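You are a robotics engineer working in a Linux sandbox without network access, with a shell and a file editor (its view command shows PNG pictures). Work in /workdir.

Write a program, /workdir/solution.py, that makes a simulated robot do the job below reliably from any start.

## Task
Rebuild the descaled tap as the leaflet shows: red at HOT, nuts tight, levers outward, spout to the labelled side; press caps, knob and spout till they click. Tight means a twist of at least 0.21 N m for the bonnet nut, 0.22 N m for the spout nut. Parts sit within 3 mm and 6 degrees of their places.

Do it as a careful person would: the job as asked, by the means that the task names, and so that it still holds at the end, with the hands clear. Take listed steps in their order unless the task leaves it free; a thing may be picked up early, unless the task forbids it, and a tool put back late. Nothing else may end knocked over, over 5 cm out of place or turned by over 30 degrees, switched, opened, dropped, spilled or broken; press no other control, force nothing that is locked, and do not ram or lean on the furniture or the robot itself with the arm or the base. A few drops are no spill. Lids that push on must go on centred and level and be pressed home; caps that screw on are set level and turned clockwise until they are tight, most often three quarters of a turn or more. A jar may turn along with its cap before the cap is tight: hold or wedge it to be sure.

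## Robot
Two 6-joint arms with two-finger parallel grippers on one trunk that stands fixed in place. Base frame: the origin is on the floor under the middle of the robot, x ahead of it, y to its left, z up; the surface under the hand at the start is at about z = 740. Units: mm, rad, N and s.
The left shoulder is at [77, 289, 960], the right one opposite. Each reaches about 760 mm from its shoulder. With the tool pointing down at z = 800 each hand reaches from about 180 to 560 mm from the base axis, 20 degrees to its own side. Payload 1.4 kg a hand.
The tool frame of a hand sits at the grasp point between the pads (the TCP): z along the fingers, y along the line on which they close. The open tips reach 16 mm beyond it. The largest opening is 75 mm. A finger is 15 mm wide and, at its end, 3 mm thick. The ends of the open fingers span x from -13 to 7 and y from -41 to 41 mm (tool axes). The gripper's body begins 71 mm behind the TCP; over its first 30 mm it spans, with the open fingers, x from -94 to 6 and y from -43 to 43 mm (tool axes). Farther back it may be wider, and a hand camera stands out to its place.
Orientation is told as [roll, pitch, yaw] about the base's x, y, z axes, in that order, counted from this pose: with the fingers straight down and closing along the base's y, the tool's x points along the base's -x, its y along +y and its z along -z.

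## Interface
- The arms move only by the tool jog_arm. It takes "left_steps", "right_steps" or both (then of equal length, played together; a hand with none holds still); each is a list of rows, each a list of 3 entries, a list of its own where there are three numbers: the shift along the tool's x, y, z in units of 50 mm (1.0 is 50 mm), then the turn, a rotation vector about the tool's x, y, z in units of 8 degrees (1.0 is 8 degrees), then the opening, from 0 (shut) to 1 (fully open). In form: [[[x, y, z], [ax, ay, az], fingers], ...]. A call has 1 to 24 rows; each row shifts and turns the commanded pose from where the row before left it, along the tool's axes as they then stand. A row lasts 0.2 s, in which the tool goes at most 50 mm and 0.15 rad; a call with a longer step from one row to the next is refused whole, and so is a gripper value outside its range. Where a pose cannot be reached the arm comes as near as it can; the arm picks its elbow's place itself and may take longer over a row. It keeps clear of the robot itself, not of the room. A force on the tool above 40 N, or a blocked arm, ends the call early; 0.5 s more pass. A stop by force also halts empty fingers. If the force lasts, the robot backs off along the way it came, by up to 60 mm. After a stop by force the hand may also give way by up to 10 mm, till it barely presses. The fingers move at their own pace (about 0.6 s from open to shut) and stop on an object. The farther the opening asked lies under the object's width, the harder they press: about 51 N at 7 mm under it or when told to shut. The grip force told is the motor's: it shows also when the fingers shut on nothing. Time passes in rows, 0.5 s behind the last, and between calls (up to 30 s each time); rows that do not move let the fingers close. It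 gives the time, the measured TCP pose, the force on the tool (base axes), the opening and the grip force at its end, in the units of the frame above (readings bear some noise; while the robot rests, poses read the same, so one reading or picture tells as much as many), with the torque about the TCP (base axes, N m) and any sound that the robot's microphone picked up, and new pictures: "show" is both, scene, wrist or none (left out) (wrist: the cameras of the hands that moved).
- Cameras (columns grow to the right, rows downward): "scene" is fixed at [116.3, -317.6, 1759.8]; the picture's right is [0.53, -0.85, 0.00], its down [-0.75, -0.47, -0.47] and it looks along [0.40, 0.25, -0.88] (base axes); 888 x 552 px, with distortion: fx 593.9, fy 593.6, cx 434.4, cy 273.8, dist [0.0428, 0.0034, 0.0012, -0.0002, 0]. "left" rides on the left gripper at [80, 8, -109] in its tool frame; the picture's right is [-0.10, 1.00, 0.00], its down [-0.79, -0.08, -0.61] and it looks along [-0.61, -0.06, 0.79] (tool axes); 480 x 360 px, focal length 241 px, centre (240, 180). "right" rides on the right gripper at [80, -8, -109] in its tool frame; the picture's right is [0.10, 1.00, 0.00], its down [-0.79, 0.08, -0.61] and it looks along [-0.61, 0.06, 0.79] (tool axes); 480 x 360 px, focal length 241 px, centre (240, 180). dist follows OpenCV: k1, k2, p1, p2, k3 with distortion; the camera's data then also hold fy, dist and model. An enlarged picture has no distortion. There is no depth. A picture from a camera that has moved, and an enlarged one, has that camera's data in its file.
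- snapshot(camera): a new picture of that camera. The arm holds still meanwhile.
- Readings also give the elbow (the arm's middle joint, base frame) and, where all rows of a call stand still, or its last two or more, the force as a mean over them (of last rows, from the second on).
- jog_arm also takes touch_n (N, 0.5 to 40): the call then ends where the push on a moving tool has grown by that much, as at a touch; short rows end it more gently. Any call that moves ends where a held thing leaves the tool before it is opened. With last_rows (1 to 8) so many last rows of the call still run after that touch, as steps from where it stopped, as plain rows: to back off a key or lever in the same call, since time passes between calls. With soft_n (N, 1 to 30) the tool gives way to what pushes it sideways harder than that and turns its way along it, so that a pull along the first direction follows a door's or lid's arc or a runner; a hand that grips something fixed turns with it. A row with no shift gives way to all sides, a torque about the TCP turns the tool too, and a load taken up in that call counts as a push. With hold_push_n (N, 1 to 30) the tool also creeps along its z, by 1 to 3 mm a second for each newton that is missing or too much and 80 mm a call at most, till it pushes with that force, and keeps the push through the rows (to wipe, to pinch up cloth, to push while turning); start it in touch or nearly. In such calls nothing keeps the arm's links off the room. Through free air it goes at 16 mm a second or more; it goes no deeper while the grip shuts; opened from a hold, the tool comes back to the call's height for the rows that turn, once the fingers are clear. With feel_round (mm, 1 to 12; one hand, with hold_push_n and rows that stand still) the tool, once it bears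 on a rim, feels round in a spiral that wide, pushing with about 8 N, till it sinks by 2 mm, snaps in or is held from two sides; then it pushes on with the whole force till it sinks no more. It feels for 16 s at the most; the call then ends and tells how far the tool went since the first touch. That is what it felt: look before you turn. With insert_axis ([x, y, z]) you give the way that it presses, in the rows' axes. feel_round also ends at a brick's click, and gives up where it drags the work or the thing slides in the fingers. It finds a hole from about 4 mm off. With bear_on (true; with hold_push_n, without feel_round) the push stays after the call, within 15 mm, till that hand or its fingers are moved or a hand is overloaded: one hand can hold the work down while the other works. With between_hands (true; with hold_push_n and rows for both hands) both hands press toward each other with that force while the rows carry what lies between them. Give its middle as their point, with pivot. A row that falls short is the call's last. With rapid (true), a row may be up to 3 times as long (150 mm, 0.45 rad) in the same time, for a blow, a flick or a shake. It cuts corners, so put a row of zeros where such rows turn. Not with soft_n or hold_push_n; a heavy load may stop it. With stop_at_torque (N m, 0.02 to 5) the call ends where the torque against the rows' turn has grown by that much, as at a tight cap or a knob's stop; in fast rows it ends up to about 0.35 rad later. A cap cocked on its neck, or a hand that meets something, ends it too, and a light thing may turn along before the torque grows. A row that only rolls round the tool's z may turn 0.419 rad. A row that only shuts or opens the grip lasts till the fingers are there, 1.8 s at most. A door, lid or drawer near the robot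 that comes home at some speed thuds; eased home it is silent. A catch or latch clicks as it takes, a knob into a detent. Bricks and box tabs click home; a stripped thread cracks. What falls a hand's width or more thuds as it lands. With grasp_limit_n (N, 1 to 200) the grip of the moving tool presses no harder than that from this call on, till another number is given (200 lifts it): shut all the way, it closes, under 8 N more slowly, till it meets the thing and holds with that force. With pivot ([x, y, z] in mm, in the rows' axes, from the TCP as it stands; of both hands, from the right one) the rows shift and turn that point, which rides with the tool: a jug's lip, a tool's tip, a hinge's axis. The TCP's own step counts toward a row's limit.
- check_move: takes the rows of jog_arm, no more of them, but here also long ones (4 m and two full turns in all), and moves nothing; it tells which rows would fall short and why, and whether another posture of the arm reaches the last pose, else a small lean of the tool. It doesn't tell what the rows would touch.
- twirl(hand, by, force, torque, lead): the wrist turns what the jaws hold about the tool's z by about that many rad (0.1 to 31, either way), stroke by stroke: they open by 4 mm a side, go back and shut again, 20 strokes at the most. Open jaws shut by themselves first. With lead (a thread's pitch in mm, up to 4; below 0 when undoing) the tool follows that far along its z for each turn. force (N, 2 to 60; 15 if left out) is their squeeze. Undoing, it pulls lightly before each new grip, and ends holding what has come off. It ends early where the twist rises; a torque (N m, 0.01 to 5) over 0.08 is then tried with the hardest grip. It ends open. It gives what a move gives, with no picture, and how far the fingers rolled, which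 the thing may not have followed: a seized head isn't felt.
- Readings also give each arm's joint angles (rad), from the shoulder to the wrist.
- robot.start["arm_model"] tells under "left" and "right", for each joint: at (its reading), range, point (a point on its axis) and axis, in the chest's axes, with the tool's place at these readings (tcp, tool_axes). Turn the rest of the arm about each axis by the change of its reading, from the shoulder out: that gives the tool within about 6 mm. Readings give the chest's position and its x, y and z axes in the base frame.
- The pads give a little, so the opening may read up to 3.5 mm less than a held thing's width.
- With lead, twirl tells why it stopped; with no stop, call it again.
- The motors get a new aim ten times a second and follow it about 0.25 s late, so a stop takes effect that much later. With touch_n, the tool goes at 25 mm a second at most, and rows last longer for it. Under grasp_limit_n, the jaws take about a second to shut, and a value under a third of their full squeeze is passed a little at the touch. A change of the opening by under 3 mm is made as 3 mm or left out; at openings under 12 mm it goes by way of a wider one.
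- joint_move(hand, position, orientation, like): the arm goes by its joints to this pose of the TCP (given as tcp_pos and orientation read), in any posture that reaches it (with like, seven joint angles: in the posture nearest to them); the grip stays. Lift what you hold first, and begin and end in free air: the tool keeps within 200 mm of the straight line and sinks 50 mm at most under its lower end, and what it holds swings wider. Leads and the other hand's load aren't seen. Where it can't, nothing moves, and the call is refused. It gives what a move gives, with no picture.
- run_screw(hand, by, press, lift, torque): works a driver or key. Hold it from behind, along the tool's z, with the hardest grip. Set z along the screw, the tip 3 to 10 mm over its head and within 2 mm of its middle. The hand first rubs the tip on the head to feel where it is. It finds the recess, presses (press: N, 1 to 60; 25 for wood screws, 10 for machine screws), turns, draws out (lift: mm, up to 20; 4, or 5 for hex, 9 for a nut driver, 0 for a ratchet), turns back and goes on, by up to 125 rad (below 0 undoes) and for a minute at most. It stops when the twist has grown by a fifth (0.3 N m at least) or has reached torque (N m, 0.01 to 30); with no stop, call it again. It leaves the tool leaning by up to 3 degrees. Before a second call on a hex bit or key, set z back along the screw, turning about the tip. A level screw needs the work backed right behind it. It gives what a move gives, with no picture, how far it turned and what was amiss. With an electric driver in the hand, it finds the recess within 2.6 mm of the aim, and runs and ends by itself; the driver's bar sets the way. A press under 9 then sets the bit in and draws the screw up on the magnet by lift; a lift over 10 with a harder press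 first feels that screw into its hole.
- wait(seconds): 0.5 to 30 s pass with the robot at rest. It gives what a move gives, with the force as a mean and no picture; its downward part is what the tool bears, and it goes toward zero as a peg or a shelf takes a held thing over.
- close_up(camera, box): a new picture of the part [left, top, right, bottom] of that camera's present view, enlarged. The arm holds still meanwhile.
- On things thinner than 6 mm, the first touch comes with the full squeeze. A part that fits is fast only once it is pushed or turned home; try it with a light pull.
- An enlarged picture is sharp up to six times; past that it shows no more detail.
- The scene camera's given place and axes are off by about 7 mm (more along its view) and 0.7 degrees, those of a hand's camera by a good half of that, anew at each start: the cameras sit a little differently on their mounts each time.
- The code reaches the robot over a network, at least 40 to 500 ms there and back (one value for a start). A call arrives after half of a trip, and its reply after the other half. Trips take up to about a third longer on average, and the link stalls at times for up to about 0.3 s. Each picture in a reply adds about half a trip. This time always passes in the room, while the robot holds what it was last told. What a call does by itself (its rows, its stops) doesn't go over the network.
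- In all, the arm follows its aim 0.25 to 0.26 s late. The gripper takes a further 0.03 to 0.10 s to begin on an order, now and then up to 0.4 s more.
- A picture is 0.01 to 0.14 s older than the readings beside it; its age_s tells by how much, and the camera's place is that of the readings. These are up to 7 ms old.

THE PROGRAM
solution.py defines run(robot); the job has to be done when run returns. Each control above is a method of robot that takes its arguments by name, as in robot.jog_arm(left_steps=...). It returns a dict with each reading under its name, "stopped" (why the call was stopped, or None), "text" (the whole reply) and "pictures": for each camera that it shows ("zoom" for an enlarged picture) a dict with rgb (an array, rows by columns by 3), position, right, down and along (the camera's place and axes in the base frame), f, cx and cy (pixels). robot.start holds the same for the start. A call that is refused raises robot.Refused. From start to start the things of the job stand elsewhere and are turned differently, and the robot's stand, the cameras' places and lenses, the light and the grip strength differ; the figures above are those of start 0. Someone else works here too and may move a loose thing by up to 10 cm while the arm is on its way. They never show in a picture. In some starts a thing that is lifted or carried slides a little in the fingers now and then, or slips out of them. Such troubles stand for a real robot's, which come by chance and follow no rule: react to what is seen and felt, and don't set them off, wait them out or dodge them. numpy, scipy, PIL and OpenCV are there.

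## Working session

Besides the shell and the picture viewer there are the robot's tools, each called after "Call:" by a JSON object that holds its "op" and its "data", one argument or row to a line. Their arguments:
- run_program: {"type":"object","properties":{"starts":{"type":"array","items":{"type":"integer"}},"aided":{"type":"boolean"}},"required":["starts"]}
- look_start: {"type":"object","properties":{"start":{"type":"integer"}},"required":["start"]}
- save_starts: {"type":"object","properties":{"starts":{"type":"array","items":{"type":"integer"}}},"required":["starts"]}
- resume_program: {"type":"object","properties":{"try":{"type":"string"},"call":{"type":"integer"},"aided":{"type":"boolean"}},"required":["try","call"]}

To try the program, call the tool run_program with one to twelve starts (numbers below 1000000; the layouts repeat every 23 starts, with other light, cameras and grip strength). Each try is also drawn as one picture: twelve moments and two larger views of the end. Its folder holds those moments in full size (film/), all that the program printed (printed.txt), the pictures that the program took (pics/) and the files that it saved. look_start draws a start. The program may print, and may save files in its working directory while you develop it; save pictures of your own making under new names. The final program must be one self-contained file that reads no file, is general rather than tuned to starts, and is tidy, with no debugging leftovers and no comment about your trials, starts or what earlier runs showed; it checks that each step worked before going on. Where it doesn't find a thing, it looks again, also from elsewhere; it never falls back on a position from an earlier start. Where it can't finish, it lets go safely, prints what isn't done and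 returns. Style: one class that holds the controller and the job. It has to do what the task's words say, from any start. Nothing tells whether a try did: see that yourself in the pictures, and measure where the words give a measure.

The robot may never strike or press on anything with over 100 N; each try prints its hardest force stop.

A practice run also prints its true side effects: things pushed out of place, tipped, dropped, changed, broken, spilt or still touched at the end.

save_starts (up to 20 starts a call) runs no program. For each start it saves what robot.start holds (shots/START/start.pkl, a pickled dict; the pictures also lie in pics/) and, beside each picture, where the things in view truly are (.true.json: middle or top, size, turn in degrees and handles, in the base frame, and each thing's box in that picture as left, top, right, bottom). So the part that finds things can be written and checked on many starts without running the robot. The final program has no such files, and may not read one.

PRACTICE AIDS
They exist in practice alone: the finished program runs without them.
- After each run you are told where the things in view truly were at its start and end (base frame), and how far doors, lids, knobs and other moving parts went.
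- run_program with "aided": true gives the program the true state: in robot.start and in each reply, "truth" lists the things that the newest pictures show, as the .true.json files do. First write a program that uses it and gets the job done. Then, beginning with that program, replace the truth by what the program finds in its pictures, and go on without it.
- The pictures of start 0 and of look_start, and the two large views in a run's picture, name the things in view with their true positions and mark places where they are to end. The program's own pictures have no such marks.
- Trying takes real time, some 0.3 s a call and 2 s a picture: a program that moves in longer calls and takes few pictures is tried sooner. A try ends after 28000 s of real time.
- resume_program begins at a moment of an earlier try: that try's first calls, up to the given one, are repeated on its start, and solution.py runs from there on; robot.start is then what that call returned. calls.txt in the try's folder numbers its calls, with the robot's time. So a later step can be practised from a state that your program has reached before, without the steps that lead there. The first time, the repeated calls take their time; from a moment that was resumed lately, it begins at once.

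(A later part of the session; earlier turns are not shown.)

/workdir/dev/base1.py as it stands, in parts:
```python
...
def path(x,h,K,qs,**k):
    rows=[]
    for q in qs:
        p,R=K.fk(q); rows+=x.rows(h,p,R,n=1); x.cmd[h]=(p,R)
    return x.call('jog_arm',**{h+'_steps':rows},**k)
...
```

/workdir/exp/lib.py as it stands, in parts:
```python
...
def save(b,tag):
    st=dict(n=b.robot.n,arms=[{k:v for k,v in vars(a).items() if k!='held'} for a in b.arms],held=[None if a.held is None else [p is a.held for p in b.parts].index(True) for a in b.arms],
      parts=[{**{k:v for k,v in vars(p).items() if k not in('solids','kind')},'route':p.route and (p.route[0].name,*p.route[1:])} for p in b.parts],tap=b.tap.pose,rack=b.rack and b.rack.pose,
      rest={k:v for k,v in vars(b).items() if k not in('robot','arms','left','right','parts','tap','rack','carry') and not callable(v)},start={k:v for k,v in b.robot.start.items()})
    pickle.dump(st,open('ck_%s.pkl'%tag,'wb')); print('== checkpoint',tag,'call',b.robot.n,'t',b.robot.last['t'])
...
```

```bash
cd /workdir && cat src/b_tap.py src/b_uparts.py src/b_vkinds.py src/c_const.py src/q_screw.py
```

```text
# --------------------------------------------------------------------------------------------------------------- models
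# The tap's frame stands on the table under the middle post, with -x toward the labels.

SIDE_POST = 76.0
GUIDE = 33.0
LEDGES = np.array([30.3, 49.5, 58.0])     # the tops of the board, the plate and the fitted rings


def tap_solids():
    solids = board(58, 130, 30.3, 2.5) + [block([-42, -95, 30], [42, 95, 49.5])]
    for side in (1, -1):
        corners = [(-58.1, side * y, z) for y, z in ((56, 9.7), (96, 9.7), (96, 23.7), (56, 23.7), (56, 9.7))]
        solids += [block([0, 0, 0], [1, 1, 1], zip(corners, corners[1:])),
                   lathe([(0, 49), (4.2, 49), (4.2, 50), (0, 50)], frame([-32, side * 61, 0]), rims=[2]),
                   lathe([(0, 50), (12.8, 50), (12.8, 79.6), (12.6, 80), (9.9, 80), (8.7, 78.9), (8.7, 58), (0, 58)],
                         frame([0, side * SIDE_POST, 0]), rims=[3, 5])]
    return solids + [
        lathe([(0, 50), (12.8, 50), (12.8, 66), (8.8, 66), (8.8, 79.3), (8.3, 80), (6, 80), (5.05, 79), (5.05, 58),
               (0, 58)], rims=[2, 4, 7]),
        lathe([(0, 50), (6.75, 50), (6.75, 68), (4, 68), (3.15, 67.2), (3.15, 50)], frame([GUIDE, 0, 0]), rims=[2, 4])]


def rack_solids():
    return board(22, 110, 38, 1)


STUB, RISER, BOW, DROP, TUBE = 32.5, 86.3, 48, 22, 8.9


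def spout_solids():
    """The riser is left without edges: the streaks that its chrome mirrors would be taken for them."""
    angles = np.linspace(0, np.pi, 11)
    bow = np.column_stack([BOW * (1 - np.cos(angles)), 0 * angles, STUB + RISER + BOW * np.sin(angles)])
    foot = lathe([(0, 0), (3.7, 0), (4.7, 1), (4.7, STUB), (12.5, STUB), (12.5, STUB + 5.8), (TUBE, STUB + 8.6),
                  (TUBE, STUB + 14), (0, STUB + 14)], rims=[1, 2, 4, 5, 6])
    riser = rod((STUB + 13) * UP, bow[0], TUBE)
    riser.edges = lambda eye: np.zeros((0, 6))
    outlet = lathe([(0, -DROP), (10.1, -DROP), (10.1, 12 - DROP), (TUBE, 12 - DROP), (TUBE, 0), (0, 0)], frame(bow[-1]),
                   rims=[1, 2])
    return [foot, riser, outlet] + [rod(a, b, TUBE) for a, b in zip(bow, bow[1:])]


SHAPES = {
    'ring': [lathe([(14.3, 0), (24, 0), (24.45, 0.45), (24.45, 6.9), (23.5, 8), (14.3, 8), (13.55, 7.1), (13.55, 0.8)],
                   rims=[2, 3, 4, 5, 6, 7])],
    'washer': [lathe([(3.5, 0), (7.8, 0), (8.25, 0.45), (8.25, 9.55), (7.8, 10), (4.3, 10), (3.5, 9.2)], rims=[2, 3, 6],
                     bends=[4])],
    'seal': [lathe([(9.9, 0), (12, 0), (12.45, 0.45), (12.45, 9.55), (12, 10), (9.9, 10), (9.2, 9.3), (9.2, 0.7)],
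                   rims=[2, 3, 6, 7], bends=[4])],
    'cartridge': [lathe([(0, 0), (6.5, 0), (7.5, 1), (7.5, 14), (11.45, 14), (11.45, 18), (7.5, 18), (7.5, 33),
                         (6.5, 34), (3.9, 34), (3.9, 53), (2.9, 54), (0, 54)],
                        rims=[2, 4, 5, 6, 7, 9, 10, 11], bends=[8])],
    'bonnet nut': [lathe([(13.2, 0), (16, 0), (16, 14), (7.83, 14), (7.83, 10), (13.2, 10)], sides=6,
                         rims=[0, 1, 2, 3])],
    'spout nut': [lathe([(13.2, 0), (17.9, 0), (17.9, 28), (13.2, 40), (6.8, 40), (5.55, 38.5), (5.55, 30), (13.2, 22)],
                        rims=[0, 1, 3, 4, 5])],
    'bell': [lathe([(21, 0), (23.45, 0), (23.45, 25), (22.3, 30), (19, 36.5), (13.5, 42), (7.95, 42), (7.95, 39),
                    (21, 27)], rims=[0, 1, 5, 6], bends=[2, 3, 4])],
    'lever': [lathe([(4.2, 0), (12, 0), (12.5, 0.5), (12.5, 12.5), (12, 13), (5.1, 13), (4.2, 12.1)],
                    rims=[2, 3, 5, 6]),
              lathe([(0, 12), (3.8, 12), (6.2, 56), (5.4, 62), (2.3, 65.3), (0, 65.3)],
                    frame([0, 0, 7], turn([0, np.pi / 2, 0])), rims=[4], bends=[2, 3])],
    'cap': [lathe([(4.9, 0), (8.95, 0), (8.95, 7.2), (8.05, 10.25), (4.5, 11.6), (0, 12), (0, 7), (4.1, 7), (4.1, 0.8)],
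                  rims=[0, 1, 2, 3, 8], bends=[4])],
    'rod': [lathe([(0, 0), (2, 0), (2.95, 1), (2.95, 89), (2, 90), (0, 90)], rims=[2, 3, 4])],
    'knob': [lathe([(3.7, 0), (8, 0), (8, 7.75), (8, 13.6), (6.95, 15.6), (5.25, 17.3), (0, 18), (0, 7), (3, 7),
                    (3, 0.7)], rims=[0, 1, 2], bends=[3, 4, 5])],
    'spout': spout_solids(),
}


def kind(hold, width, squeeze, gates, seat, sights, period=0, headings=(), tilts=range(8, 57, 6), entry=7.0, play=0.6,
         pinch=0.0):
    """How a kind of part is handled, with angles in degrees.

    hold: how high up the fingertips take it.  width, squeeze (N): the grip there.
    pinch: for rubber, the opening to which the fingers close on it.
    gates: the heights over the table at which its bottom meets something on its way down.
    entry: how far it is taken past a gate.  play: how far off it may be there.  seat: the height at which it ends.
    sights: the (x, z, span) of what is looked at meanwhile.
    period, headings: for a part that is not round, its symmetry and the sides from which the hand can take it.
    """
    return Record(hold=hold * UP, width=width, squeeze=squeeze, gates=gates, entry=entry, play=play, seat=seat,
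                  sights=sights, period=period * DEG, keyed=period == 360, headings=np.array(headings) * DEG,
                  tilts=np.array(tilts) * DEG, opening=width + SPARE, pinch=pinch)


KINDS = {
    'ring': kind(1.2, 48.9, 40, (80,), 50, [(0, -6, 98)]),
    'seal': kind(2, 24.9, 20, (80,), 66, [(0, -2, 70)], entry=1, pinch=17.0),
    'washer': kind(3.5, 16.5, 20, (80,), 56, [(0, -2, 70)], entry=1, pinch=13.3),
    'cartridge': kind(21, 15, 40, (80,), 66, [(0, 17, 85)], tilts=range(8, 69, 6)),
    'bonnet nut': kind(2, 32, 40, (120, 90), 74, [(0, -3, 70)], 60, range(30, 360, 60)),
    'spout nut': kind(10, 35.8, 40, (80,), 58, [(0, 12, 76)]),
    'bell': kind(8, 46.9, 40, (120, 88, 61), 58, [(0, 10, 94)]),
    'lever': kind(2, 25, 40, (120,), 100, [(20, 0, 90)], 360, [*range(-30, 31, 15), *range(135, 226, 15)]),
    'cap': kind(3.5, 17.9, 30, (120,), 113.5, [(0, -4, 70)]),
    'rod': kind(70, 5.9, 30, (68,), 50, [(0, 10, 70), (0, 62, 90)]),
    'knob': kind(4, 16, 45, (140,), 133, [(0, -22, 115)]),
    'spout': kind(STUB + 30, 2 * TUBE, 200, (98,), 98 - STUB, [(0, 22, 90), (BOW, 120, 170)], 360,
                  [*range(100, 131, 3), *range(230, 261, 3)], range(62, 75, 3), 10, 1.3),
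}
SOFT = 'seal', 'washer'

# Parts that sit tight: the opening with which the fingertips push them home, and the height at which they bear on them.
PUSHED = {'seal': (19.5, 10), 'washer': (0, 10), 'cartridge': (0, 54), 'cap': (0, 12), 'knob': (0, 18)}
CLICKING = 'cap', 'knob', 'spout'

# What the parts weigh (N), where that is enough to bend the arm.
WEIGHTS = {'spout': 1.3}

# Parts that stay free to swing: the point by which they are set straight, its width, and how far off it may end.
HANDLES = {'lever': ((47, 0, 3), 11.5, 2.2), 'knob': ((0, 0, 4), 16, 2.0)}

# A lever hangs a little till its cap is on; a seal that tips off its post stays hooked on it.
DROOP = motion(np.array([0, 0, 0, 0, 4 * DEG, 0]), 12.5 * AHEAD)
HOOKED = resting(2 * AHEAD, tipped=46, height=10)

# The colours of parts, and of the tap's plate, against the table's, as logarithms of ratios.
TINTS = {('seal', None): (-0.4, 0.07, -0.44), ('washer', None): (-0.72, -0.88, -1.0),
         ('knob', None): (-0.1, -0.3, -0.8), ('bonnet nut', None): (-0.13, -0.22, -0.95),
         ('cap', 'red'): (0.5, -0.6, -0.8), ('cap', 'blue'): (-0.5, -0.3, 0.1)}
PLATE_TINT = np.array([0.33, 0.33, 0.0])

# How high the parts in the rack stand.
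RACKED = {'cartridge': 24, 'rod': 0, 'spout': 38 - STUB}

# How a part may come to rest after a fall: by how many degrees it is tipped, and how high its bottom's middle is then.
FALLEN = {'seal': {90: 12.45}, 'washer': {90: 8.25}, 'cartridge': {102: 15},
          'bonnet nut': {90: 16, 180: 14}, 'spout nut': {90: 17.9, 180: 40}, 'bell': {90: 23.45, 108: 30.5, 180: 42},
          'cap': {90: 8.95, 180: 12}, 'knob': {90: 8, 180: 18}}

# The leaflet's steps: each part, its colour, and its post (1 on the HOT side, -1 on the COLD side, 0 in the middle).
STEPS = [('ring', None, 1), ('ring', None, 0), ('ring', None, -1),
         ('seal', None, 0), ('washer', None, 1), ('washer', None, -1),
         ('cartridge', 'red', 1), ('cartridge', 'blue', -1),
         ('bonnet nut', None, 1), ('bonnet nut', None, -1), ('spout nut', None, 0),
         ('bell', None, 1), ('bell', None, -1), ('lever', None, -1), ('lever', None, 1),
         ('cap', 'red', 1), ('cap', 'blue', -1), ('rod', None, 0), ('knob', None, 0), ('spout', None, 0)]

# The joints: how far each trails its aim (moving up, moving down), and how it answers a short kick.
LAG = np.array([[6, 30, 12, 22, 18, 15], [-6, -37, -25, -22, -18, -15]]) / 1000
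KICK = np.array([15, 45, 0, 30, 26, 19]) / 1000
PULSE_YIELD = np.array([0.45, 0.6, 1, 0.44, 0.33, 0.37])
LONGEST_PULSE = np.array([5, 8, 1, 14, 14, 20]) / 1000
SCATTER = np.array([1.5, 2.0, 0, 0.8, 0.6, 0.6]) / 1000
SHOULDER, ELBOW = 1, 2
STIFFNESS = np.array([80, 80, 80, 10, 10, 10]) * 1000.0
STRAIGHTEST_ELBOW = 0.5

# How far an arm's joint zeros, base and camera may be off, and what a calibrated arm still misses.
CALIBRATION_SPREAD = np.r_[[0.03] * 6, 14, 14, 2.5, 0.004, 0.004, 0.015, 0.3, 0.3, 0.3, [0.005] * 3]
MODEL_ERROR = np.array([0.8, 0.8, 0.8, 0.004, 0.004, 0.004])

TABLE = 740.0
WORK_MIDDLE = np.array([520.0, 0.0, TABLE])     # round which the tap and the rack are looked for
OVERHEAD = 235.0                                # the hand's height over the table while it surveys it
HOVER = 4.0                                     # a part's height over a gate while it is lined up
TRAVEL_GAP = 20.0                               # what a travelling hand keeps between itself and everything else
STROKE = 60 * DEG                               # how far a nut is turned with one grip
TIGHT = 0.4                                     # the twist beyond the wrist's friction that ends a nut's turning (N m)
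ASKEW = 7 * DEG                                 # the lean from which on a part is not pressed in its middle
RELAY_COST = 12.0                               # how awkward a grip may be before a stop on the table is better
ATTEMPTS = 7
PUSHES = np.array([2, 5, 8, 11, 15, 19, 23, 27, 31, 34])     # N


class Setback(Exception):
    """A step did not work as planned."""


class TapBuilder:
    def __init__(self, robot):
        self.robot, self.clicked = robot, False
        self.scene_camera = self.camera_pose(robot.start['pictures']['scene'])
        self.arms = self.left, self.right = self.make_arm('left'), self.make_arm('right')
        self.tap, self.rack, self.hot_side = None, None, 0
        self.parts = [Record(name=name, colour=colour, kind=KINDS[name], solids=SHAPES[name], state='lost', pose=None,
                             seat=None, grip=None, jaws=None, route=None, tried=[], on_post=False, jammed=False,
                             sag=0.0) for name, colour, _ in STEPS]

    @staticmethod
    def camera_pose(picture):
        axes = np.array([picture['right'], picture['down'], picture['along']]).T
        return frame(picture['position'], Rotation.from_matrix(axes).as_matrix())


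    # -------------------------------------------------------------------------------------------------------- screwing

    def arc(self, arm, pose, axis, start, end, stride=4 * DEG):
        """Joint readings that take the tool clockwise round an axis, between two angles from a pose."""
        path = [arm.q]
        for angle in np.linspace(start, end, int(abs(end - start) / stride) + 2):
            path.append(self.solve(arm, spin(-angle, axis) @ pose, path[-1]))
            if path[-1] is None:
                raise Setback('a pose is out of reach')
        return path[1:]

    def twist(self, arm, pose, axis, start, end, force=2, **options):
        """Turns what is held between two angles, bearing lightly on it.  Returns whether the torque stopped it."""
        path = self.arc(arm, pose, axis, start, end)
        aims = [self.led(arm, q, q - before) - force * self.jacobian(arm, axis, q)[2] / STIFFNESS
                for before, q in zip(path, path[1:])]
        stopped = self.send(arm, aims + aims[-1:], **options)
        print('    twist %.0f %.0f' % (start / DEG, end / DEG), arm.torque[2], arm.width, stopped or '')  # DEV
        if stopped and 'torque' not in stopped:
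            self.expect(stopped)
        return bool(stopped)

    def turn_back(self, arm, pose, axis, angle):
        """Takes the open fingers back round a nut to a pose.  If they have strayed, they come down to it anew."""
        def error():
            return apply(self.tool(arm), FINGERTIP) - apply(pose, FINGERTIP)

        self.expect(self.follow(arm, self.arc(arm, shifted(pose, -2 * UP), axis, angle, 0, 8 * DEG)))
        print('    back', error())  # DEV
        if norm(error()[:2]) > 7 or error()[2] < -7:
            self.expect(self.follow(arm, self.lines(arm, [shifted(pose, 14 * UP), pose], 4)))
            print('    anew', error())  # DEV
        if error()[2] > 4:
            self.dip(arm, error()[2] - 1)
            print('    dipped', error())  # DEV

    def screw(self, arm, grip):
        """Turns the held nut, stroke by stroke, till it is tight.  Strokes start at the heading of the planned grip."""
        part = arm.held
        axis, idle, heights = (self.tool(arm) @ part.grip)[:3, 3], [], [self.height(part)]
        angle = min(wrap(bearing(grip[:3, 1]) - bearing(self.tool(arm)[:3, 1])), STROKE - 5 * DEG)
        pose = spin(angle, axis) @ self.tool(arm)
        for stroke in range(1, 61):
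            stopped = self.twist(arm, pose, axis, angle, STROKE, stop_at_torque=0.25)
            if stopped:
                angle = wrap(bearing(pose[:3, 1]) - bearing(self.tool(arm)[:3, 1]))
            else:
                angle = STROKE
                idle.append(arm.torque[2])
            friction = np.median(idle[:5]) if idle else 0.15
            while arm.torque[2] - friction < TIGHT and angle < STROKE:
                self.twist(arm, pose, axis, angle, angle + 3 * DEG)
                angle += 3 * DEG
            tight = arm.torque[2] - friction >= TIGHT and self.is_gripping(arm, part)
            self.ease(arm)
            self.set_fingers(arm, part.kind.opening + 2)
            part.state, arm.held = 'loose', None
            if tight:
                return self.lift(arm)
            self.turn_back(arm, pose, axis, angle)
            if stroke % 4 == 1:
                if not self.sight_placed(arm, part, 25):
                    raise Setback('it cannot be seen on its post')
                heights.append(self.height(part))
                pose, axis = shifted(pose, (heights[-1] - heights[-2]) * UP), axis + (heights[-1] - heights[-2]) * UP
                if len(heights) > 5 and heights[-1] > max(heights[-4] - 0.5, 1.0):
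                    raise Setback('it does not take the thread')
            self.set_fingers(arm, 0, grasp_limit_n=part.kind.squeeze)
            if abs(arm.width - part.kind.width) > 5:
                raise Setback('the fingers missed it')
            angle = 0
        raise Setback('it does not get tight')
```

```bash
cd /workdir && cat src/m_motion.py; cat exp/lib.py exp/full.py | head -150
```

```text
    # ------------------------------------------------------------------------------------------------------ kinematics

    def make_arm(self, name):
        start = self.robot.start
        model = start['arm_model'][name]
        chest = frame(start['chest position'], np.array(start['chest axes']).T)
        tool = Rotation.from_matrix(np.array(model['tool_axes']).T).as_matrix()
        arm = Record(name=name, side=1 if name == 'left' else -1, at=np.array(model['at'])[JOINTS],
                     limits=np.array(model['range'])[JOINTS], points=apply(chest, np.array(model['point'])[JOINTS]),
                     axes=unit(np.array(model['axis'])[JOINTS] @ chest[:3, :3].T),
                     home=chest @ frame(model['tcp'], tool), base=np.eye(4), zero=np.zeros(6), lag=LAG.copy(),
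                     kick=np.zeros((2, 6)), opening=75.0, sightings=[], fit=np.zeros(18), held=None, in_step=False,
                     post=None, fingers_seen=False)
        arm.q, arm.aim = arm.at.copy(), arm.at.copy()
        self.read(arm, start)
        arm.mount = inverse(arm.reading) @ self.camera_pose(start['pictures'][name])
        arm.given_mount = arm.mount.copy()
        return arm

    @staticmethod
    def forward(arm, q):
        """The tool's pose and Jacobian at the joint angles q."""
        rotation, shift, points, axes = np.eye(3), np.zeros(3), [], []
        for point, axis, angle in zip(arm.points, arm.axes, q - arm.at):
            points.append(rotation @ point + shift)
            axes.append(rotation @ axis)
            rotation = rotation @ turn(axis * angle)
            shift = points[-1] - rotation @ point
        pose, axes = frame(shift, rotation) @ arm.home, np.array(axes)
        return pose, np.vstack([np.cross(axes, pose[:3, 3] - points).T, axes.T])

    def solve(self, arm, pose, q=None):
        """The joint readings at which the tool truly stands at pose, or None if that is out of reach."""
        goal, weight = inverse(arm.base) @ pose, np.array([1, 1, 1, 200, 200, 200])
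        if q is None:
            q = np.array([bearing(goal[:3, 3] - arm.points[0]), 0.8, 1.2, 0.9, 1.57, 0.0])
        q = q + arm.zero
        low, high = arm.limits[:, 0] + 0.06, arm.limits[:, 1] - 0.06
        low[2] = STRAIGHTEST_ELBOW
        for _ in range(25):
            now, jacobian = self.forward(arm, q)
            error = difference(now, goal) * weight
            if norm(error) < 0.02:
                return q - arm.zero
            step = np.linalg.lstsq(jacobian * weight[:, None], error, rcond=None)[0]
            q = np.clip(q + step / max(1, 2.5 * np.abs(step).max()), low, high)
        return None

    def tool(self, arm, q=None):
        """Where the tool truly is, now or at the joint readings q."""
        return arm.base @ self.forward(arm, arm.zero + (arm.q if q is None else q))[0]

    def jacobian(self, arm, point, q=None):
        """How a point that rides with the tool moves, and how the tool turns, with each joint."""
        pose, jacobian = self.forward(arm, arm.zero + (arm.q if q is None else q))
        jacobian = np.kron(np.eye(2), arm.base[:3, :3]) @ jacobian
        jacobian[:3] += np.cross(jacobian[3:].T, point - (arm.base @ pose)[:3, 3]).T
        return jacobian

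    # ---------------------------------------------------------------------------------------------------------- motion

    def read(self, arm, reply):
        rotation = Rotation.from_euler('xyz', reply[arm.name + '_orientation']).as_matrix() @ FINGERS_DOWN
        arm.reading = frame(reply[arm.name + '_tcp_pos'], rotation)
        arm.width, arm.grip = reply[arm.name + '_width'], reply[arm.name + '_grasp_force']
        arm.force, arm.torque = (np.array(reply[arm.name + key]) for key in ('_contact_force', '_wrist_torque'))
        q = np.array(reply[arm.name + '_joint angles'])[JOINTS]
        pose, jacobian = self.forward(arm, q)
        weight = np.array([3, 3, 3, 1000, 1000, 1000])
        arm.q = q + np.linalg.lstsq(np.vstack([jacobian * weight[:, None], 1400 * np.eye(6)]),
                                    np.r_[difference(pose, arm.reading) * weight, np.zeros(6)], rcond=None)[0]

    def call(self, control, **arguments):
        try:
            reply = getattr(self.robot, control)(**arguments)
        except self.robot.Refused as refusal:
            raise Setback(f'the robot refused: {refusal}') from refusal
        if 'left_tcp_pos' in reply:
            for arm in self.arms:
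                self.read(arm, reply)
        self.clicked |= bool(re.search('heard:.*(snap|click)', reply.get('text', '')))
        return reply

    def synchronise(self, arm):
        """Gives the arm an absolute command, so that the aim of its motors is known again.  Where the robot will not
        take one, the aim is taken to be where the arm is."""
        pose = self.forward(arm, arm.q)[0]
        orientation = Rotation.from_matrix(pose[:3, :3] @ FINGERS_DOWN).as_euler('xyz')
        arm.aim = arm.q.copy()
        with suppress(Setback):
            self.call('joint_move', hand=arm.name, position=pose[:3, 3].tolist(), orientation=orientation.tolist())
            arm.in_step = True

    def send(self, arm, aims, **options):
        """Plays joint aims as rows.  Returns why the robot stopped, or None."""
        if not arm.in_step:
            self.synchronise(arm)
        rows, row_aims, aim, pose = [], [], arm.aim, self.forward(arm, arm.aim)[0]
        for goal in aims:
            step = difference(pose, self.forward(arm, goal)[0])
            pieces = int(max(norm(step[:3]) / 48, norm(step[3:]) / 0.14)) + 1
            for piece in range(1, pieces + 1):
                row_aims.append(aim + (goal - aim) * piece / pieces)
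                after = self.forward(arm, row_aims[-1])[0]
                step = difference(np.eye(4), inverse(pose) @ after)
                rows.append([(step[:3] / 50).tolist(), (step[3:] / (8 * DEG)).tolist(), min(arm.opening / 75, 1.0)])
                pose = after
            aim = goal
        calls = -(-len(rows) // 24)
        for batch in np.array_split(np.arange(len(rows)), calls):
            reply = self.call('jog_arm', **{arm.name + '_steps': [rows[i] for i in batch]}, **options)
            arm.aim = row_aims[batch[-1]]
            if reply['stopped'] or 'out of reach' in reply['text']:
                arm.aim, arm.in_step = arm.q.copy(), False
                return reply['stopped'] or 'it fell short'
        return None

    @staticmethod
    def led(arm, q, travel=0.0):
        """The aim that brings the joints to q against their load, and against their friction on the way of travel."""
        middle, half = arm.lag.mean(0) + (arm.held.sag if arm.held else 0), (arm.lag[0] - arm.lag[1]) / 2
        return q + middle + half * np.clip(travel / 0.001, -1, 1)

    def follow(self, arm, path, **options):
        """Moves along a path of joint readings, slowing down toward its end so as not to overshoot.  Learns from the
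        end how far each joint trails its aim."""
        lengths = np.abs(np.diff([arm.q, *path], axis=0)).max(1)
        pieces = (lengths / (0.018 + 0.45 * (lengths.sum() - lengths.cumsum()))).astype(int) + 1
        path = np.vstack([np.linspace(a, b, count + 1)[1:] for a, b, count in zip([arm.q, *path], path, pieces)])
        travel = np.diff(np.vstack([arm.q, path]), axis=0)
        aims = [self.led(arm, q, way) for q, way in zip(path, travel)]
        before = arm.q
        stopped = self.send(arm, aims + aims[-1:], **options)
        OUT.setdefault('ends', []).append((self.robot.n, arm.name, arm.held and arm.held.name, arm.q, path[-1], travel[-1], arm.aim, difference(self.tool(arm, path[-1]), self.tool(arm))))  # DEV
        if not stopped:
            for j in np.flatnonzero((np.abs(travel[-1]) > 0.001) & ((arm.q - before) * np.sign(travel[-1]) > 0.03)):
                way = int(travel[-1, j] < 0)
                arm.lag[way, j] += 0.5 * np.clip((arm.aim - self.led(arm, arm.q, travel[-1]))[j], -0.015, 0.015)
        return stopped

    def line(self, arm, start, end, stride, q):
        """Joint readings along a straight line between two poses of the tool."""
        step = difference(start, end)
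        count = int(max(norm(step[:3]), 250 * norm(step[3:])) / stride) + 1
        path = []
        for i in range(1, count + 1):
            found = self.solve(arm, motion(step * i / count, start[:3, 3]) @ start, path[-1] if path else q)
            if found is not None:
                path.append(found)
            elif i == count:
                raise Setback('a pose is out of reach')
        return path

    def lines(self, arm, poses, stride):
        path = [arm.q]
        for start, end in zip([self.tool(arm), *poses], poses):
            path += self.line(arm, start, end, stride, path[-1])
        return path[1:]

    def move(self, arm, pose, stride=20, **options):
        return self.follow(arm, self.lines(arm, [pose], stride), **options)

    def loaded(self, arm, q, force, point):
        """The aim at which the tool, held up at q, pushes straight down at a point with that force."""
        bend = self.jacobian(arm, point, q)[:3].T @ (-force * UP) / STIFFNESS
        return self.led(arm, q, bend) + bend

    def ease(self, arm):
        """Takes the load off an arm, a little at a time, without moving it."""
        aim = self.led(arm, arm.q)
        self.send(arm, np.linspace(arm.aim, aim, int(np.abs(aim - arm.aim).max() / 0.04) + 2)[1:])

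    def set_fingers(self, arm, opening, **options):
        arm.opening = opening
        self.send(arm, [arm.aim] * 4, **options)

    def pulse(self, arm, step):
        """Moves the joints by a few mrad each with one short kick, as they would stick and jump under a steady aim."""
        step = step / max(1.0, (np.abs(step) / LONGEST_PULSE).max())
        sign, size, way = np.sign(step), np.abs(step), ((step < 0).astype(int), np.arange(6))
        before, rest = arm.q, self.led(arm, arm.q)
        kick = sign * (KICK + arm.kick[way] + size / PULSE_YIELD)
        self.expect(self.send(arm, [rest, rest, rest + kick, rest + step, rest + step]))
        gone = sign * (arm.q - before)
        OUT.setdefault('pulses', []).append((arm.name, before, step, kick, arm.q - before))  # DEV
        change = np.where(gone < 0.0005, np.maximum(size, 0.0012), 0.5 * (size - gone)) / PULSE_YIELD
        arm.kick[way] = np.clip(arm.kick[way] + np.abs(sign) * np.clip(change, -0.008, 0.005), -0.6 * KICK, 0.6 * KICK)
        crept = (arm.q - before) * (sign == 0)
        arm.lag = np.clip(arm.lag - np.clip(crept, -0.004, 0.004) * (np.abs(crept) > 0.003), LAG - 0.014, LAG + 0.014)

    def settle(self, arm, pose, point, tolerance, tries, slack=3 * DEG):
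        """Brings a point of the tool to within tolerance of where it is with the tool at pose."""
        scale = np.r_[tolerance, 3 * DEG, 3 * DEG, slack]
        for _ in range(tries):
            now = self.tool(arm) @ frame(point)
            error = difference(now, pose @ frame(point)) / scale
            step = self.best_step(self.jacobian(arm, now[:3, 3]) / scale[:, None], error)
            if np.abs(error).max() < 1 or not step.any():
                return
            self.pulse(arm, step)

    @staticmethod
    def best_step(jacobian, error):
        """The joint step that is likely to leave the least error, given that every joint that moves also scatters.
        The elbow is left out: it jumps too far."""
        best, least = np.zeros(6), np.inf
        reach = np.linalg.norm(jacobian, axis=0)
        for choice in range(1, 64):
            used = np.array([choice >> j & 1 for j in range(6)], bool)
            step = np.zeros(6)
            step[used] = np.linalg.lstsq(np.vstack([jacobian[:, used], np.diag(0.2 * reach[used])]),
                                         np.r_[error, np.zeros(used.sum())], rcond=None)[0]
            cost = norm(error - jacobian @ step) ** 2 + norm(reach * np.hypot(0.25 * step, SCATTER * used)) ** 2
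            if cost < least and not used[ELBOW] and np.abs(step[used]).min() > 0.0006:
                best, least = step, cost
        return best

    def dip(self, arm, depth):
        """Lowers the tool with the shoulder alone, so that the other joints keep still, and gently, so that it stops on
        whatever it meets.  Returns how far it sank."""
        before, rest = self.tool(arm), self.led(arm, arm.q)
        goal = arm.q[SHOULDER] + depth / -self.jacobian(arm, before[:3, 3])[2, SHOULDER]
        lead, aim = 0.9 * LAG[0, SHOULDER], rest.copy()
        while lead < 1.7 * LAG[0, SHOULDER] and goal - arm.q[SHOULDER] > 0.002:
            start, aim = aim, rest.copy()
            aim[SHOULDER] = goal + lead + (arm.held.sag[SHOULDER] if arm.held else 0)
            self.expect(self.send(arm, [*np.linspace(start, aim, int(norm(aim - start) / 0.008) + 2)[1:], aim]))
            print('      dip lead %.0f left %.1f' % (lead * 1000, (goal - arm.q[SHOULDER]) * 1000), arm.force)  # DEV
            lead += np.clip(goal - arm.q[SHOULDER], 0.004, 0.012)
        return before[2, 3] - self.tool(arm)[2, 3]

    def bear_down(self, arm, point, done, limit, listening=False):
        """Pushes down at a point, harder and harder, till done() holds or the robot stops.  The shoulder alone moves;
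        the other joints only take up their share of the load.  A click between two calls would go unheard, so while
        it is listening for one, each push rises and falls within a call."""
        rest, bend = self.led(arm, arm.q), -self.jacobian(arm, point)[2] / STIFFNESS
        for force in PUSHES[PUSHES <= limit]:
            rest[SHOULDER] = arm.q[SHOULDER] + LAG[0, SHOULDER]
            aim = rest + force * bend
            aims = [*np.linspace(arm.aim, aim, 5)[1:], aim]
            if listening:
                aims += [aim] * 5 + list(np.linspace(aim, rest + 0.5 * force * bend, 4)[1:])
            stopped = self.send(arm, aims)
            print('    bear', force, arm.force)  # DEV
            if stopped or done():
                return
def slim(v): return Record(**{k:x for k,x in vars(v).items() if k not in('image','maps','rgb')})
_look=TapBuilder.look
def _counted(self,*a):
    v=_look(self,*a); v.pic=OUT['pics']=OUT.get('pics',-1)+1; v.n=self.robot.n; return v
TapBuilder.look=_counted
NOTES=[]
def _note(self,tag,views,bodies,others,share):
    for v in views:
        k=len(NOTES); e=outline(v,bodies,others)
        NOTES.append(dict(k=k,tag=tag,n=self.robot.n,name=getattr(bodies[-1],'name','tap'),share=share,view=slim(v),edges=e[:,:3].astype('f'),poses=[(getattr(x,'name','tap'),x.pose.copy()) for x in bodies],
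            arms=[(self.tool(a),a.width) for a in self.arms]))
TapBuilder.note=_note; OUT['notes']=NOTES
def save(b,tag):
    st=dict(n=b.robot.n,arms=[{k:v for k,v in vars(a).items() if k!='held'} for a in b.arms],held=[None if a.held is None else [p is a.held for p in b.parts].index(True) for a in b.arms],
      parts=[{**{k:v for k,v in vars(p).items() if k not in('solids','kind')},'route':p.route and (p.route[0].name,*p.route[1:])} for p in b.parts],tap=b.tap.pose,rack=b.rack and b.rack.pose,
      rest={k:v for k,v in vars(b).items() if k not in('robot','arms','left','right','parts','tap','rack','carry') and not callable(v)},start={k:v for k,v in b.robot.start.items()})
    pickle.dump(st,open('ck_%s.pkl'%tag,'wb')); print('== checkpoint',tag,'call',b.robot.n,'t',b.robot.last['t'])
def restore(spy,path):
    st=pickle.load(open(path,'rb')); now=spy.start; spy.n=st.get('n',0); spy.start=st['start']; b=TapBuilder(spy); vars(b).update(st['rest']); b.tap=Record(name='tap',pose=st['tap'],solids=tap_solids()); b.rack=Record(name='rack',pose=st['rack'],solids=rack_solids())
    b.parts=[Record(**{'on_post':p['state']=='fitted','jammed':False,'route':None,'tried':[],'sag':0.0,'jaws':KINDS[p['name']],**p},solids=SHAPES[p['name']],kind=KINDS[p['name']]) for p in st['parts']]
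    for p in b.parts:
        if p.route: p.route=(getattr(b,p.route[0]),*p.route[1:])
        if p.seat is not None:
            p.seat=p.seat.copy(); p.seat[2,3]=TABLE+p.kind.seat
            if p.state=='fitted' and p.name not in ('lever','rod','knob','spout'): p.pose=p.seat
    for a,d,h in zip(b.arms,st['arms'],st['held']): vars(a).update(d); a.held=None if h is None else b.parts[h]
    if 'left_tcp_pos' in now:
        for a in b.arms: b.read(a,now)
    return b
def snap(b,a,p,t,span=70):
    at=apply(p.seat,b.extent(p)[0]) if p.name not in SOFT else p.seat[:3,3]*[1,1,0]+[0,0,TABLE+76]
    for e in (a,b.other(a)): OUT.setdefault('v',[]).append((p.name+' '+t,slim(b.look(e,at,span))))
def main(spy):
    TapBuilder(spy).run()
```

```bash
cd /workdir && ls runs/063_start13/pics | wc -l; ls runs/063_start13/pics | sed -n '1,6p'; grep -c . runs/063_start13/calls.txt; sed -n '395,470p' runs/063_start13/calls.txt | cut -c1-140; cat dev/pv.py; cat dev/cl.py; cat dev/harness.py
```

```text
420
000_left.json
000_left.png
000_right.json
000_right.png
000_scene.json
000_scene.png
624
395 727.4 s close_up
396 727.6 s close_up
397 729.6 s jog_arm
398 729.7 s close_up
399 729.9 s close_up
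400 731.3 s jog_arm
401 733.3 s jog_arm
402 733.4 s close_up
403 733.6 s close_up
404 736.7 s jog_arm
405 738.2 s jog_arm
406 738.3 s close_up
407 738.6 s close_up
408 740.6 s jog_arm
409 740.7 s close_up
410 740.9 s close_up
411 742.9 s jog_arm
412 744.5 s jog_arm
413 746.1 s jog_arm
414 747.7 s jog_arm
415 747.7 s close_up
416 748.0 s close_up
417 750.2 s jog_arm
418 751.4 s jog_arm
419 752.4 s jog_arm
420 753.9 s jog_arm
421 754.0 s close_up
422 755.8 s jog_arm
423 755.9 s close_up
424 757.6 s jog_arm
425 757.7 s close_up
426 759.4 s jog_arm
427 759.5 s close_up
428 761.2 s jog_arm
429 761.3 s close_up
430 763.5 s jog_arm
431 763.6 s close_up
432 765.1 s jog_arm
433 767.1 s jog_arm
434 767.2 s close_up
435 767.4 s close_up
436 776.4 s jog_arm
437 780.0 s jog_arm
438 780.8 s joint_move
439 786.2 s jog_arm
440 786.3 s close_up
441 788.2 s jog_arm
442 788.3 s close_up
443 789.6 s jog_arm
444 789.7 s close_up
445 791.4 s jog_arm
446 793.0 s jog_arm
447 794.6 s jog_arm
448 796.2 s jog_arm
449 798.6 s jog_arm
450 800.4 s jog_arm
451 803.9 s jog_arm
452 807.3 s jog_arm
453 808.7 s jog_arm
454 812.3 s jog_arm
455 815.7 s jog_arm
456 815.8 s close_up
457 816.0 s close_up
458 817.7 s jog_arm
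459 819.3 s jog_arm
460 819.4 s close_up
461 819.6 s close_up
462 821.7 s jog_arm
463 822.5 s jog_arm
464 822.5 s close_up
465 822.8 s close_up
466 823.8 s jog_arm
467 825.2 s jog_arm
468 826.6 s jog_arm
469 828.2 s jog_arm
470 830.4 s jog_arm
from viz import *
import sys
L=pickle.load(open(sys.argv[1]+'/log.pkl','rb')); N=L['out']['notes']; lo,hi=int(sys.argv[2]),int(sys.argv[3]); seen={}
for n in N:
    if lo<=n['n']<=hi: seen.setdefault(n['view'].pic,n)
ims=[over(attach(sys.argv[1],n['view']),[],k=.8,flip=True,text='n%d %s'%(n['n'],n['name'])) for n in seen.values()]
mosaic(ims[:16],'m1.png',4)
import pickle,numpy as np,sys
np.set_printoptions(precision=1,suppress=True,linewidth=220)
P=pickle.load(open('/workdir/runs/%s/log.pkl'%sys.argv[1],'rb')); lo,hi=int(sys.argv[2]),int(sys.argv[3]); a=sys.argv[4] if len(sys.argv)>4 else 'right'
last=None
for e in P['log']:
    r=e['reply']
    if a+'_tcp_pos' not in r: continue
    q=np.array(r[a+'_joint angles'])[[0,1,3,4,5,6]]*1000
    if lo<=e['n']<=hi and (e['name']!='close_up'):
        st=e['args'].get(a+'_steps'); 
        s='rows %d sum %s %s open %.1f'%(len(st),np.sum([x[0] for x in st],0)*50,np.sum([x[1] for x in st],0)*8,st[-1][2]*75) if st else e['name']
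        print(e['n'],'t%.1f'%r['t'],np.array(r[a+'_tcp_pos']),'w',r[a+'_width'],r[a+'_grasp_force'],'F',np.array(r[a+'_contact_force']),'dq',(q-last).round() if last is not None else '',s,r.get('stopped') or '')
    last=q

import pickle, time, traceback, os
np.set_printoptions(precision=2,suppress=True,linewidth=200)
class Spy:
    def __init__(s,robot): s.r=robot; s.start=robot.start; s.Refused=robot.Refused; s.log=[]; s.n=0; s.tag=None; s.last=robot.start
    def __getattr__(s,name):
        def f(**k):
            if s.last['t']>CAP: raise TimeoutError('cap')
            r=getattr(s.r,name)(**k); s.n+=1
            if 'left_tcp_pos' in r: s.last=r
            ex=[l for l in r.get('text','').split('\n') if l and not l.startswith(('left_','right_','chest','t:')) and 'joints allow' not in l and l!='taken' and 'stops so far' not in l and 'stopped in row' not in l and 'of its own' not in l and 'pics/' not in l and 'picture' not in l.lower()]
            if ex or r.get('stopped'): print('   [%d]'%s.n,name,r.get('stopped') or '',ex)
            s.log.append(dict(n=s.n,name=name,args=k,tag=s.tag,reply={a:b for a,b in r.items() if a!='pictures'}))
            return r
        return f
OUT={}; CAP=4800
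def run(robot):
    import sys,re as _re
    spy=Spy(robot); t0=time.time(); so=sys.stdout; sys.stdout=open('trace.txt','w',buffering=1)
    try: main(spy)
    except Exception: traceback.print_exc(file=sys.stdout)
    finally:
        sys.stdout.close(); sys.stdout=so; last=None; out=[]
        for l in open('trace.txt'):
            if l[0] not in ' #=' or l.startswith('  File'):
                l=l.strip()[:90]
                if l!=last: out.append(l)
                last=l
        print(' | '.join(out)[-600:])
        pickle.dump(dict(start={k:v for k,v in robot.start.items()},log=spy.log,out=OUT),open('log.pkl','wb')); print('calls',spy.n,'sim t',spy.last['t'],'real',round(time.time()-t0),'cpu',round(time.process_time()))
```

```bash
cd /workdir && cat > dev/pics.py <<'EOF'
import sys,glob,os
from PIL import Image,ImageDraw
# usage: pics.py RUN lo hi [step] [size]  (picture numbers)
run,lo,hi=sys.argv[1],int(sys.argv[2]),int(sys.argv[3]); st=int(sys.argv[4]) if len(sys.argv)>4 else 1; S=int(sys.argv[5]) if len(sys.argv)>5 else 260
fs=[f for f in sorted(glob.glob('/workdir/runs/%s/pics/*.png'%run),key=lambda f:int(os.path.basename(f).split('_')[0])) if lo<=int(os.path.basename(f).split('_')[0])<=hi][::st]
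C=6; R=-(-len(fs)//C); M=Image.new('RGB',(C*S,R*S))
for i,f in enumerate(fs):
    im=Image.open(f).convert('RGB'); im.thumbnail((S,S)); im=im.rotate(180).point(lambda v:min(255,int(255*(v/255)**.7))); ImageDraw.Draw(im).text((3,3),os.path.basename(f)[:-4],fill='yellow'); M.paste(im,((i%C)*S,(i//C)*S))
M.save('/workdir/m1.png'); print(len(fs))
EOF
ls runs/063_start13/pics | tail -4; awk '$4=="close_up"||$4=="snapshot"{k++; if($1>=380 && $1<=624) printf "%s:%d ", $1, k}' runs/063_start13/calls.txt
```

```text
664_zoom.json
664_zoom.png
666_zoom.json
666_zoom.png
381:143 382:144 386:145 387:146 392:147 393:148 395:149 396:150 398:151 399:152 402:153 403:154 406:155 407:156 409:157 410:158 415:159 416:160 421:161 423:162 425:163 427:164 429:165 431:166 434:167 435:168 440:169 442:170 444:171 456:172 457:173 460:174 461:175 464:176 465:177 472:178 473:179 474:180 481:181 482:182 489:183 491:184 493:185 512:186 513:187 516:188 521:189 532:190 533:191 536:192 541:193 552:194 553:195 556:196 561:197 572:198 573:199 579:200 581:201 583:202 605:203 606:204 609:205 611:206 613:207 
```

```bash
cd /workdir && ls runs/063_start13/pics | grep png | tr '\n' ' ' | tail -c 1300; python3 dev/pics.py 063_start13 400 560 2 230
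```

```text
304_zoom.png 312_zoom.png 314_zoom.png 316_zoom.png 336_zoom.png 338_zoom.png 340_zoom.png 352_zoom.png 353_zoom.png 356_zoom.png 357_zoom.png 360_zoom.png 361_zoom.png 369_zoom.png 370_zoom.png 373_zoom.png 374_zoom.png 380_zoom.png 381_zoom.png 384_zoom.png 385_zoom.png 389_zoom.png 391_zoom.png 393_zoom.png 395_zoom.png 398_zoom.png 400_zoom.png 402_zoom.png 404_zoom.png 407_zoom.png 408_zoom.png 411_zoom.png 412_zoom.png 418_zoom.png 419_zoom.png 425_zoom.png 426_zoom.png 431_zoom.png 432_zoom.png 437_zoom.png 438_zoom.png 440_zoom.png 441_zoom.png 443_zoom.png 444_zoom.png 447_zoom.png 448_zoom.png 451_zoom.png 452_zoom.png 454_zoom.png 455_zoom.png 460_zoom.png 461_zoom.png 466_zoom.png 469_zoom.png 471_zoom.png 473_zoom.png 475_zoom.png 477_zoom.png 480_zoom.png 481_zoom.png 486_zoom.png 488_zoom.png 490_zoom.png 503_zoom.png 504_zoom.png 507_zoom.png 508_zoom.png 511_zoom.png 512_zoom.png 519_zoom.png 520_zoom.png 521_zoom.png 529_zoom.png 530_zoom.png 537_zoom.png 539_zoom.png 541_zoom.png 561_zoom.png 562_zoom.png 565_zoom.png 570_zoom.png 582_zoom.png 583_zoom.png 586_zoom.png 591_zoom.png 603_zoom.png 604_zoom.png 607_zoom.png 612_zoom.png 624_zoom.png 625_zoom.png 631_zoom.png 633_zoom.png 635_zoom.png 658_zoom.png 659_zoom.png 662_zoom.png 664_zoom.png 666_zoom.png 26
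```

View /workdir/m1.png

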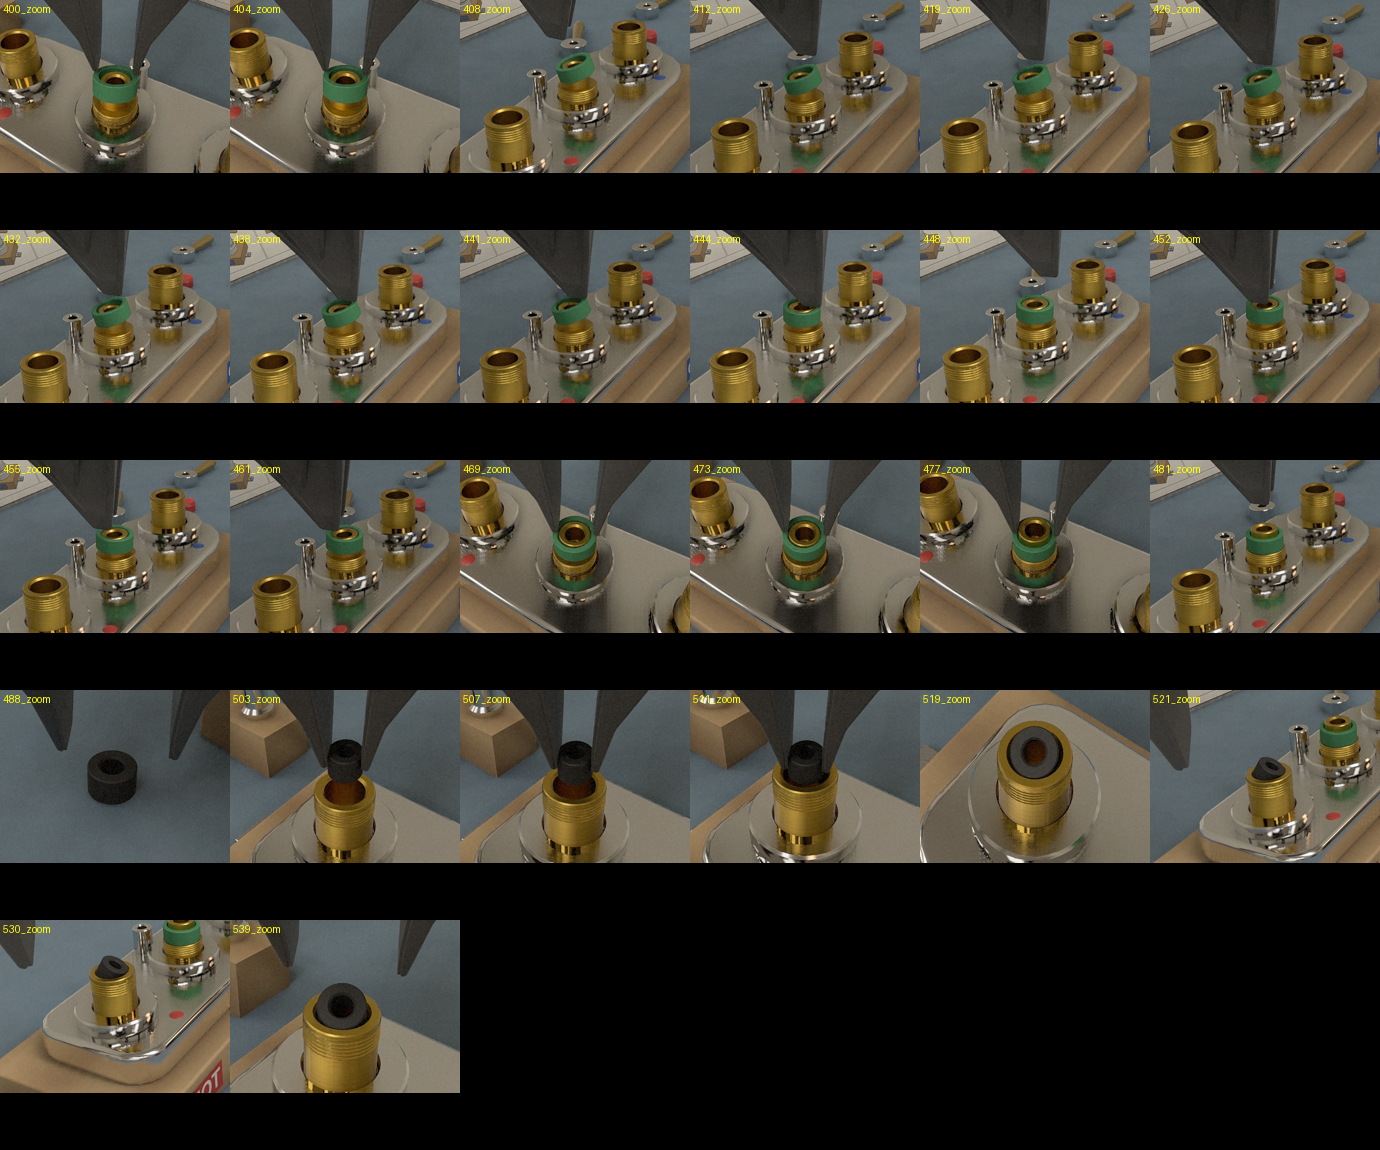

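```bash
cd /workdir && python3 dev/pics.py 063_start13 537 670 1 230; cat src/n_see.py; sed -n 1,119p src/a_head.py | grep -n "def tipping" -A14
```

```text
25

    # ---------------------------------------------------------------------------------------------------------- seeing

    @staticmethod
    def make_view(picture, pose):
        rgb = picture['rgb']
        if 'dist' in picture:
            given, plain = (np.array([[picture['f'], 0, picture['cx'] - 0.5], [0, fy, picture['cy'] - 0.5], [0, 0, 1]])
                            for fy in (picture.get('fy', picture['f']), picture['f']))
            rgb = cv2.undistort(rgb, given, np.array(picture['dist'], float), None, plain)
        image = cv2.GaussianBlur(rgb.astype('f'), (0, 0), 0.8)
        image = (130 * ((image + 8) / (np.median(image) + 8)) ** 0.7).astype('f')
        noise = float(np.percentile(np.linalg.norm(cv2.Sobel(image, cv2.CV_32F, 1, 0) / 8, axis=2), 45))
        return Record(rgb=rgb, image=image, noise=noise, pose=pose, f=picture['f'], maps={}, grain=1.0,
                      centre=np.array([picture['cx'], picture['cy']]) - 0.5)

    def camera(self, arm):
        return self.scene_camera if arm is None else self.tool(arm) @ arm.mount

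    def look(self, arm=None, at=None, span=0.0):
        """A picture from a hand's camera, or the scene's: all of it, or span mm round a point."""
        name = arm.name if arm else 'scene'
        if at is None:
            return self.make_view(self.call('snapshot', camera=name)['pictures'][name], self.camera(arm))
        lens = self.robot.start['pictures'][name]
        size = np.array(lens['rgb'].shape[1::-1])
        whole = Record(pose=self.camera(arm), f=lens['f'], centre=np.array([lens['cx'], lens['cy']]))
        half = size * np.clip(span * pixels_per_mm(whole, at) / size[1], 1 / 6, 1) / 2
        middle = np.clip(project(whole, at), half, size - half)
        box = np.round(np.r_[middle - half, middle + half]).astype(int).tolist()
        view = self.make_view(self.call('close_up', camera=name, box=box)['pictures']['zoom'], whole.pose)
        view.grain = np.sqrt(view.f / lens['f'])
        return view

    def grippers(self):
        return [placed(fingers(arm.width), self.tool(arm)) for arm in self.arms]

    def landmarks(self):
        """The tap with all that is fast on it so far, and the things that may hide it."""
        fast = [part for part in self.parts if part.state == 'fitted' and part.name not in ('rod', 'knob', 'spout')]
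        others = [body for body in self.bodies()[1:] + [arm.held for arm in self.arms if arm.held]
                  if not any(body is part for part in fast)]
        return [self.tap] + fast, others + self.grippers()

    def locate_camera(self, view, rough):
        """Corrects a view's pose by the tap in its picture.  Returns the information gained, or None."""
        pivot, before, (fixed, others) = apply(view.pose, [0, 0, 150]), view.pose, self.landmarks()
        edges = outline(view, fixed, others)
        if len(edges) < 60:
            return None
        spread, starts, best = np.array([3, 3, 3, 0.015, 0.015, 0.015]) * (6 if rough else 2), [], (0.5, before, None)
        steps = both_ways(1, 12 * DEG if rough else 3 * DEG, 0.6 * DEG).ravel()
        turns = np.stack(np.meshgrid(steps, steps, steps[len(steps) // 4:-len(steps) // 4:3]), -1).reshape(-1, 3)
        motions = np.tile(np.eye(4), (len(turns), 1, 1))
        motions[:, :3, :3] = Rotation.from_rotvec(turns @ before[:3, :3].T).as_matrix()
        for depth in (0, -15, 15, -30, 30) if rough else (0,):
            motions[:, :3, 3] = before[:3, 3] - motions[:, :3, :3] @ (before[:3, 3] + depth * before[:3, 2])
            starts.append(motions[rate(view, edges[::3], motions, 2.5).argmax()].copy())
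        for moved in starts:
            view.pose = before
            view.pose = inverse(align([(view, edges)], pivot, spread, (8, 6, 4), moved)[0]) @ before
            moved, information, share = align([(view, outline(view, fixed, others))], pivot, spread, (3, 2, 1.5))
            if share > best[0]:
                best = share, inverse(moved) @ view.pose, information
        view.pose = best[1]
        print('    tap seen %.2f' % best[0], difference(before @ frame([0, 0, 150]), view.pose @ frame([0, 0, 150]))[:3])  # DEV
        return best[2]

    @staticmethod
    def locate_fingers(arm, views):
        """Corrects the mount of a hand's camera by where its fingertips show.  Returns whether they did."""
        sights = [(Record(**{**vars(view), 'pose': arm.given_mount}), fingertips(arm.width)) for view in views]
        motions = shifts(*(both_ways(axis, 10, 1.0) for axis in np.eye(3)))
        moved = motions[sum(rate(view, edges, motions, 1.5) for view, edges in sights).argmax()]
        moved, _, share = align(sights, np.array([0, 0, 10.0]), [4, 4, 4, 0.003, 0.003, 0.003], (3, 2, 1.5), moved)
        if share > 0.55:
            arm.given_mount = inverse(moved) @ arm.given_mount
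            arm.mount = arm.given_mount.copy()
        return share > 0.55

    def calibrate(self, arm, view, information):
        """Adds a sighting of the tap, and refits the arm's base, joint zeros and camera to all of them."""
        root = np.linalg.cholesky(np.linalg.inv(np.linalg.inv(information) + np.diag(np.square(MODEL_ERROR)))).T
        arm.sightings = arm.sightings[:8] + arm.sightings[8:][-15:] + [(arm.q, view.pose, root)]
        ahead = frame([0, 0, 150])

        def adopt(x):
            arm.zero, arm.base = x[:6], motion(x[6:12], arm.points[0])
            arm.mount = motion(x[12:], np.zeros(3)) @ arm.given_mount

        def misfit(scaled):
            adopt(scaled * CALIBRATION_SPREAD)
            return np.concatenate([scaled] + [root @ difference(self.tool(arm, q) @ arm.mount @ ahead, seen @ ahead)
                                              for q, seen, root in arm.sightings])

        arm.fit = least_squares(misfit, arm.fit, loss='soft_l1', f_scale=2.0, max_nfev=8).x
        adopt(arm.fit * CALIBRATION_SPREAD)

95:def tipping(pose):
96-    """By how many degrees a thing at rest is tipped, in steps of six."""
97-    return 6 * round(lean_of(pose) / (6 * DEG)) if lean_of(pose) > 26 * DEG else 0
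98-
99-
100-def bearing(vector):
101-    return float(np.arctan2(vector[1], vector[0]))
102-
103-
104-def wrap(angle, period=2 * np.pi):
105-    return (angle + period / 2) % period - period / 2
106-
107-
108-def unit(vectors):
109-    return vectors / np.maximum(np.linalg.norm(vectors, axis=-1, keepdims=True), 1e-9)
```

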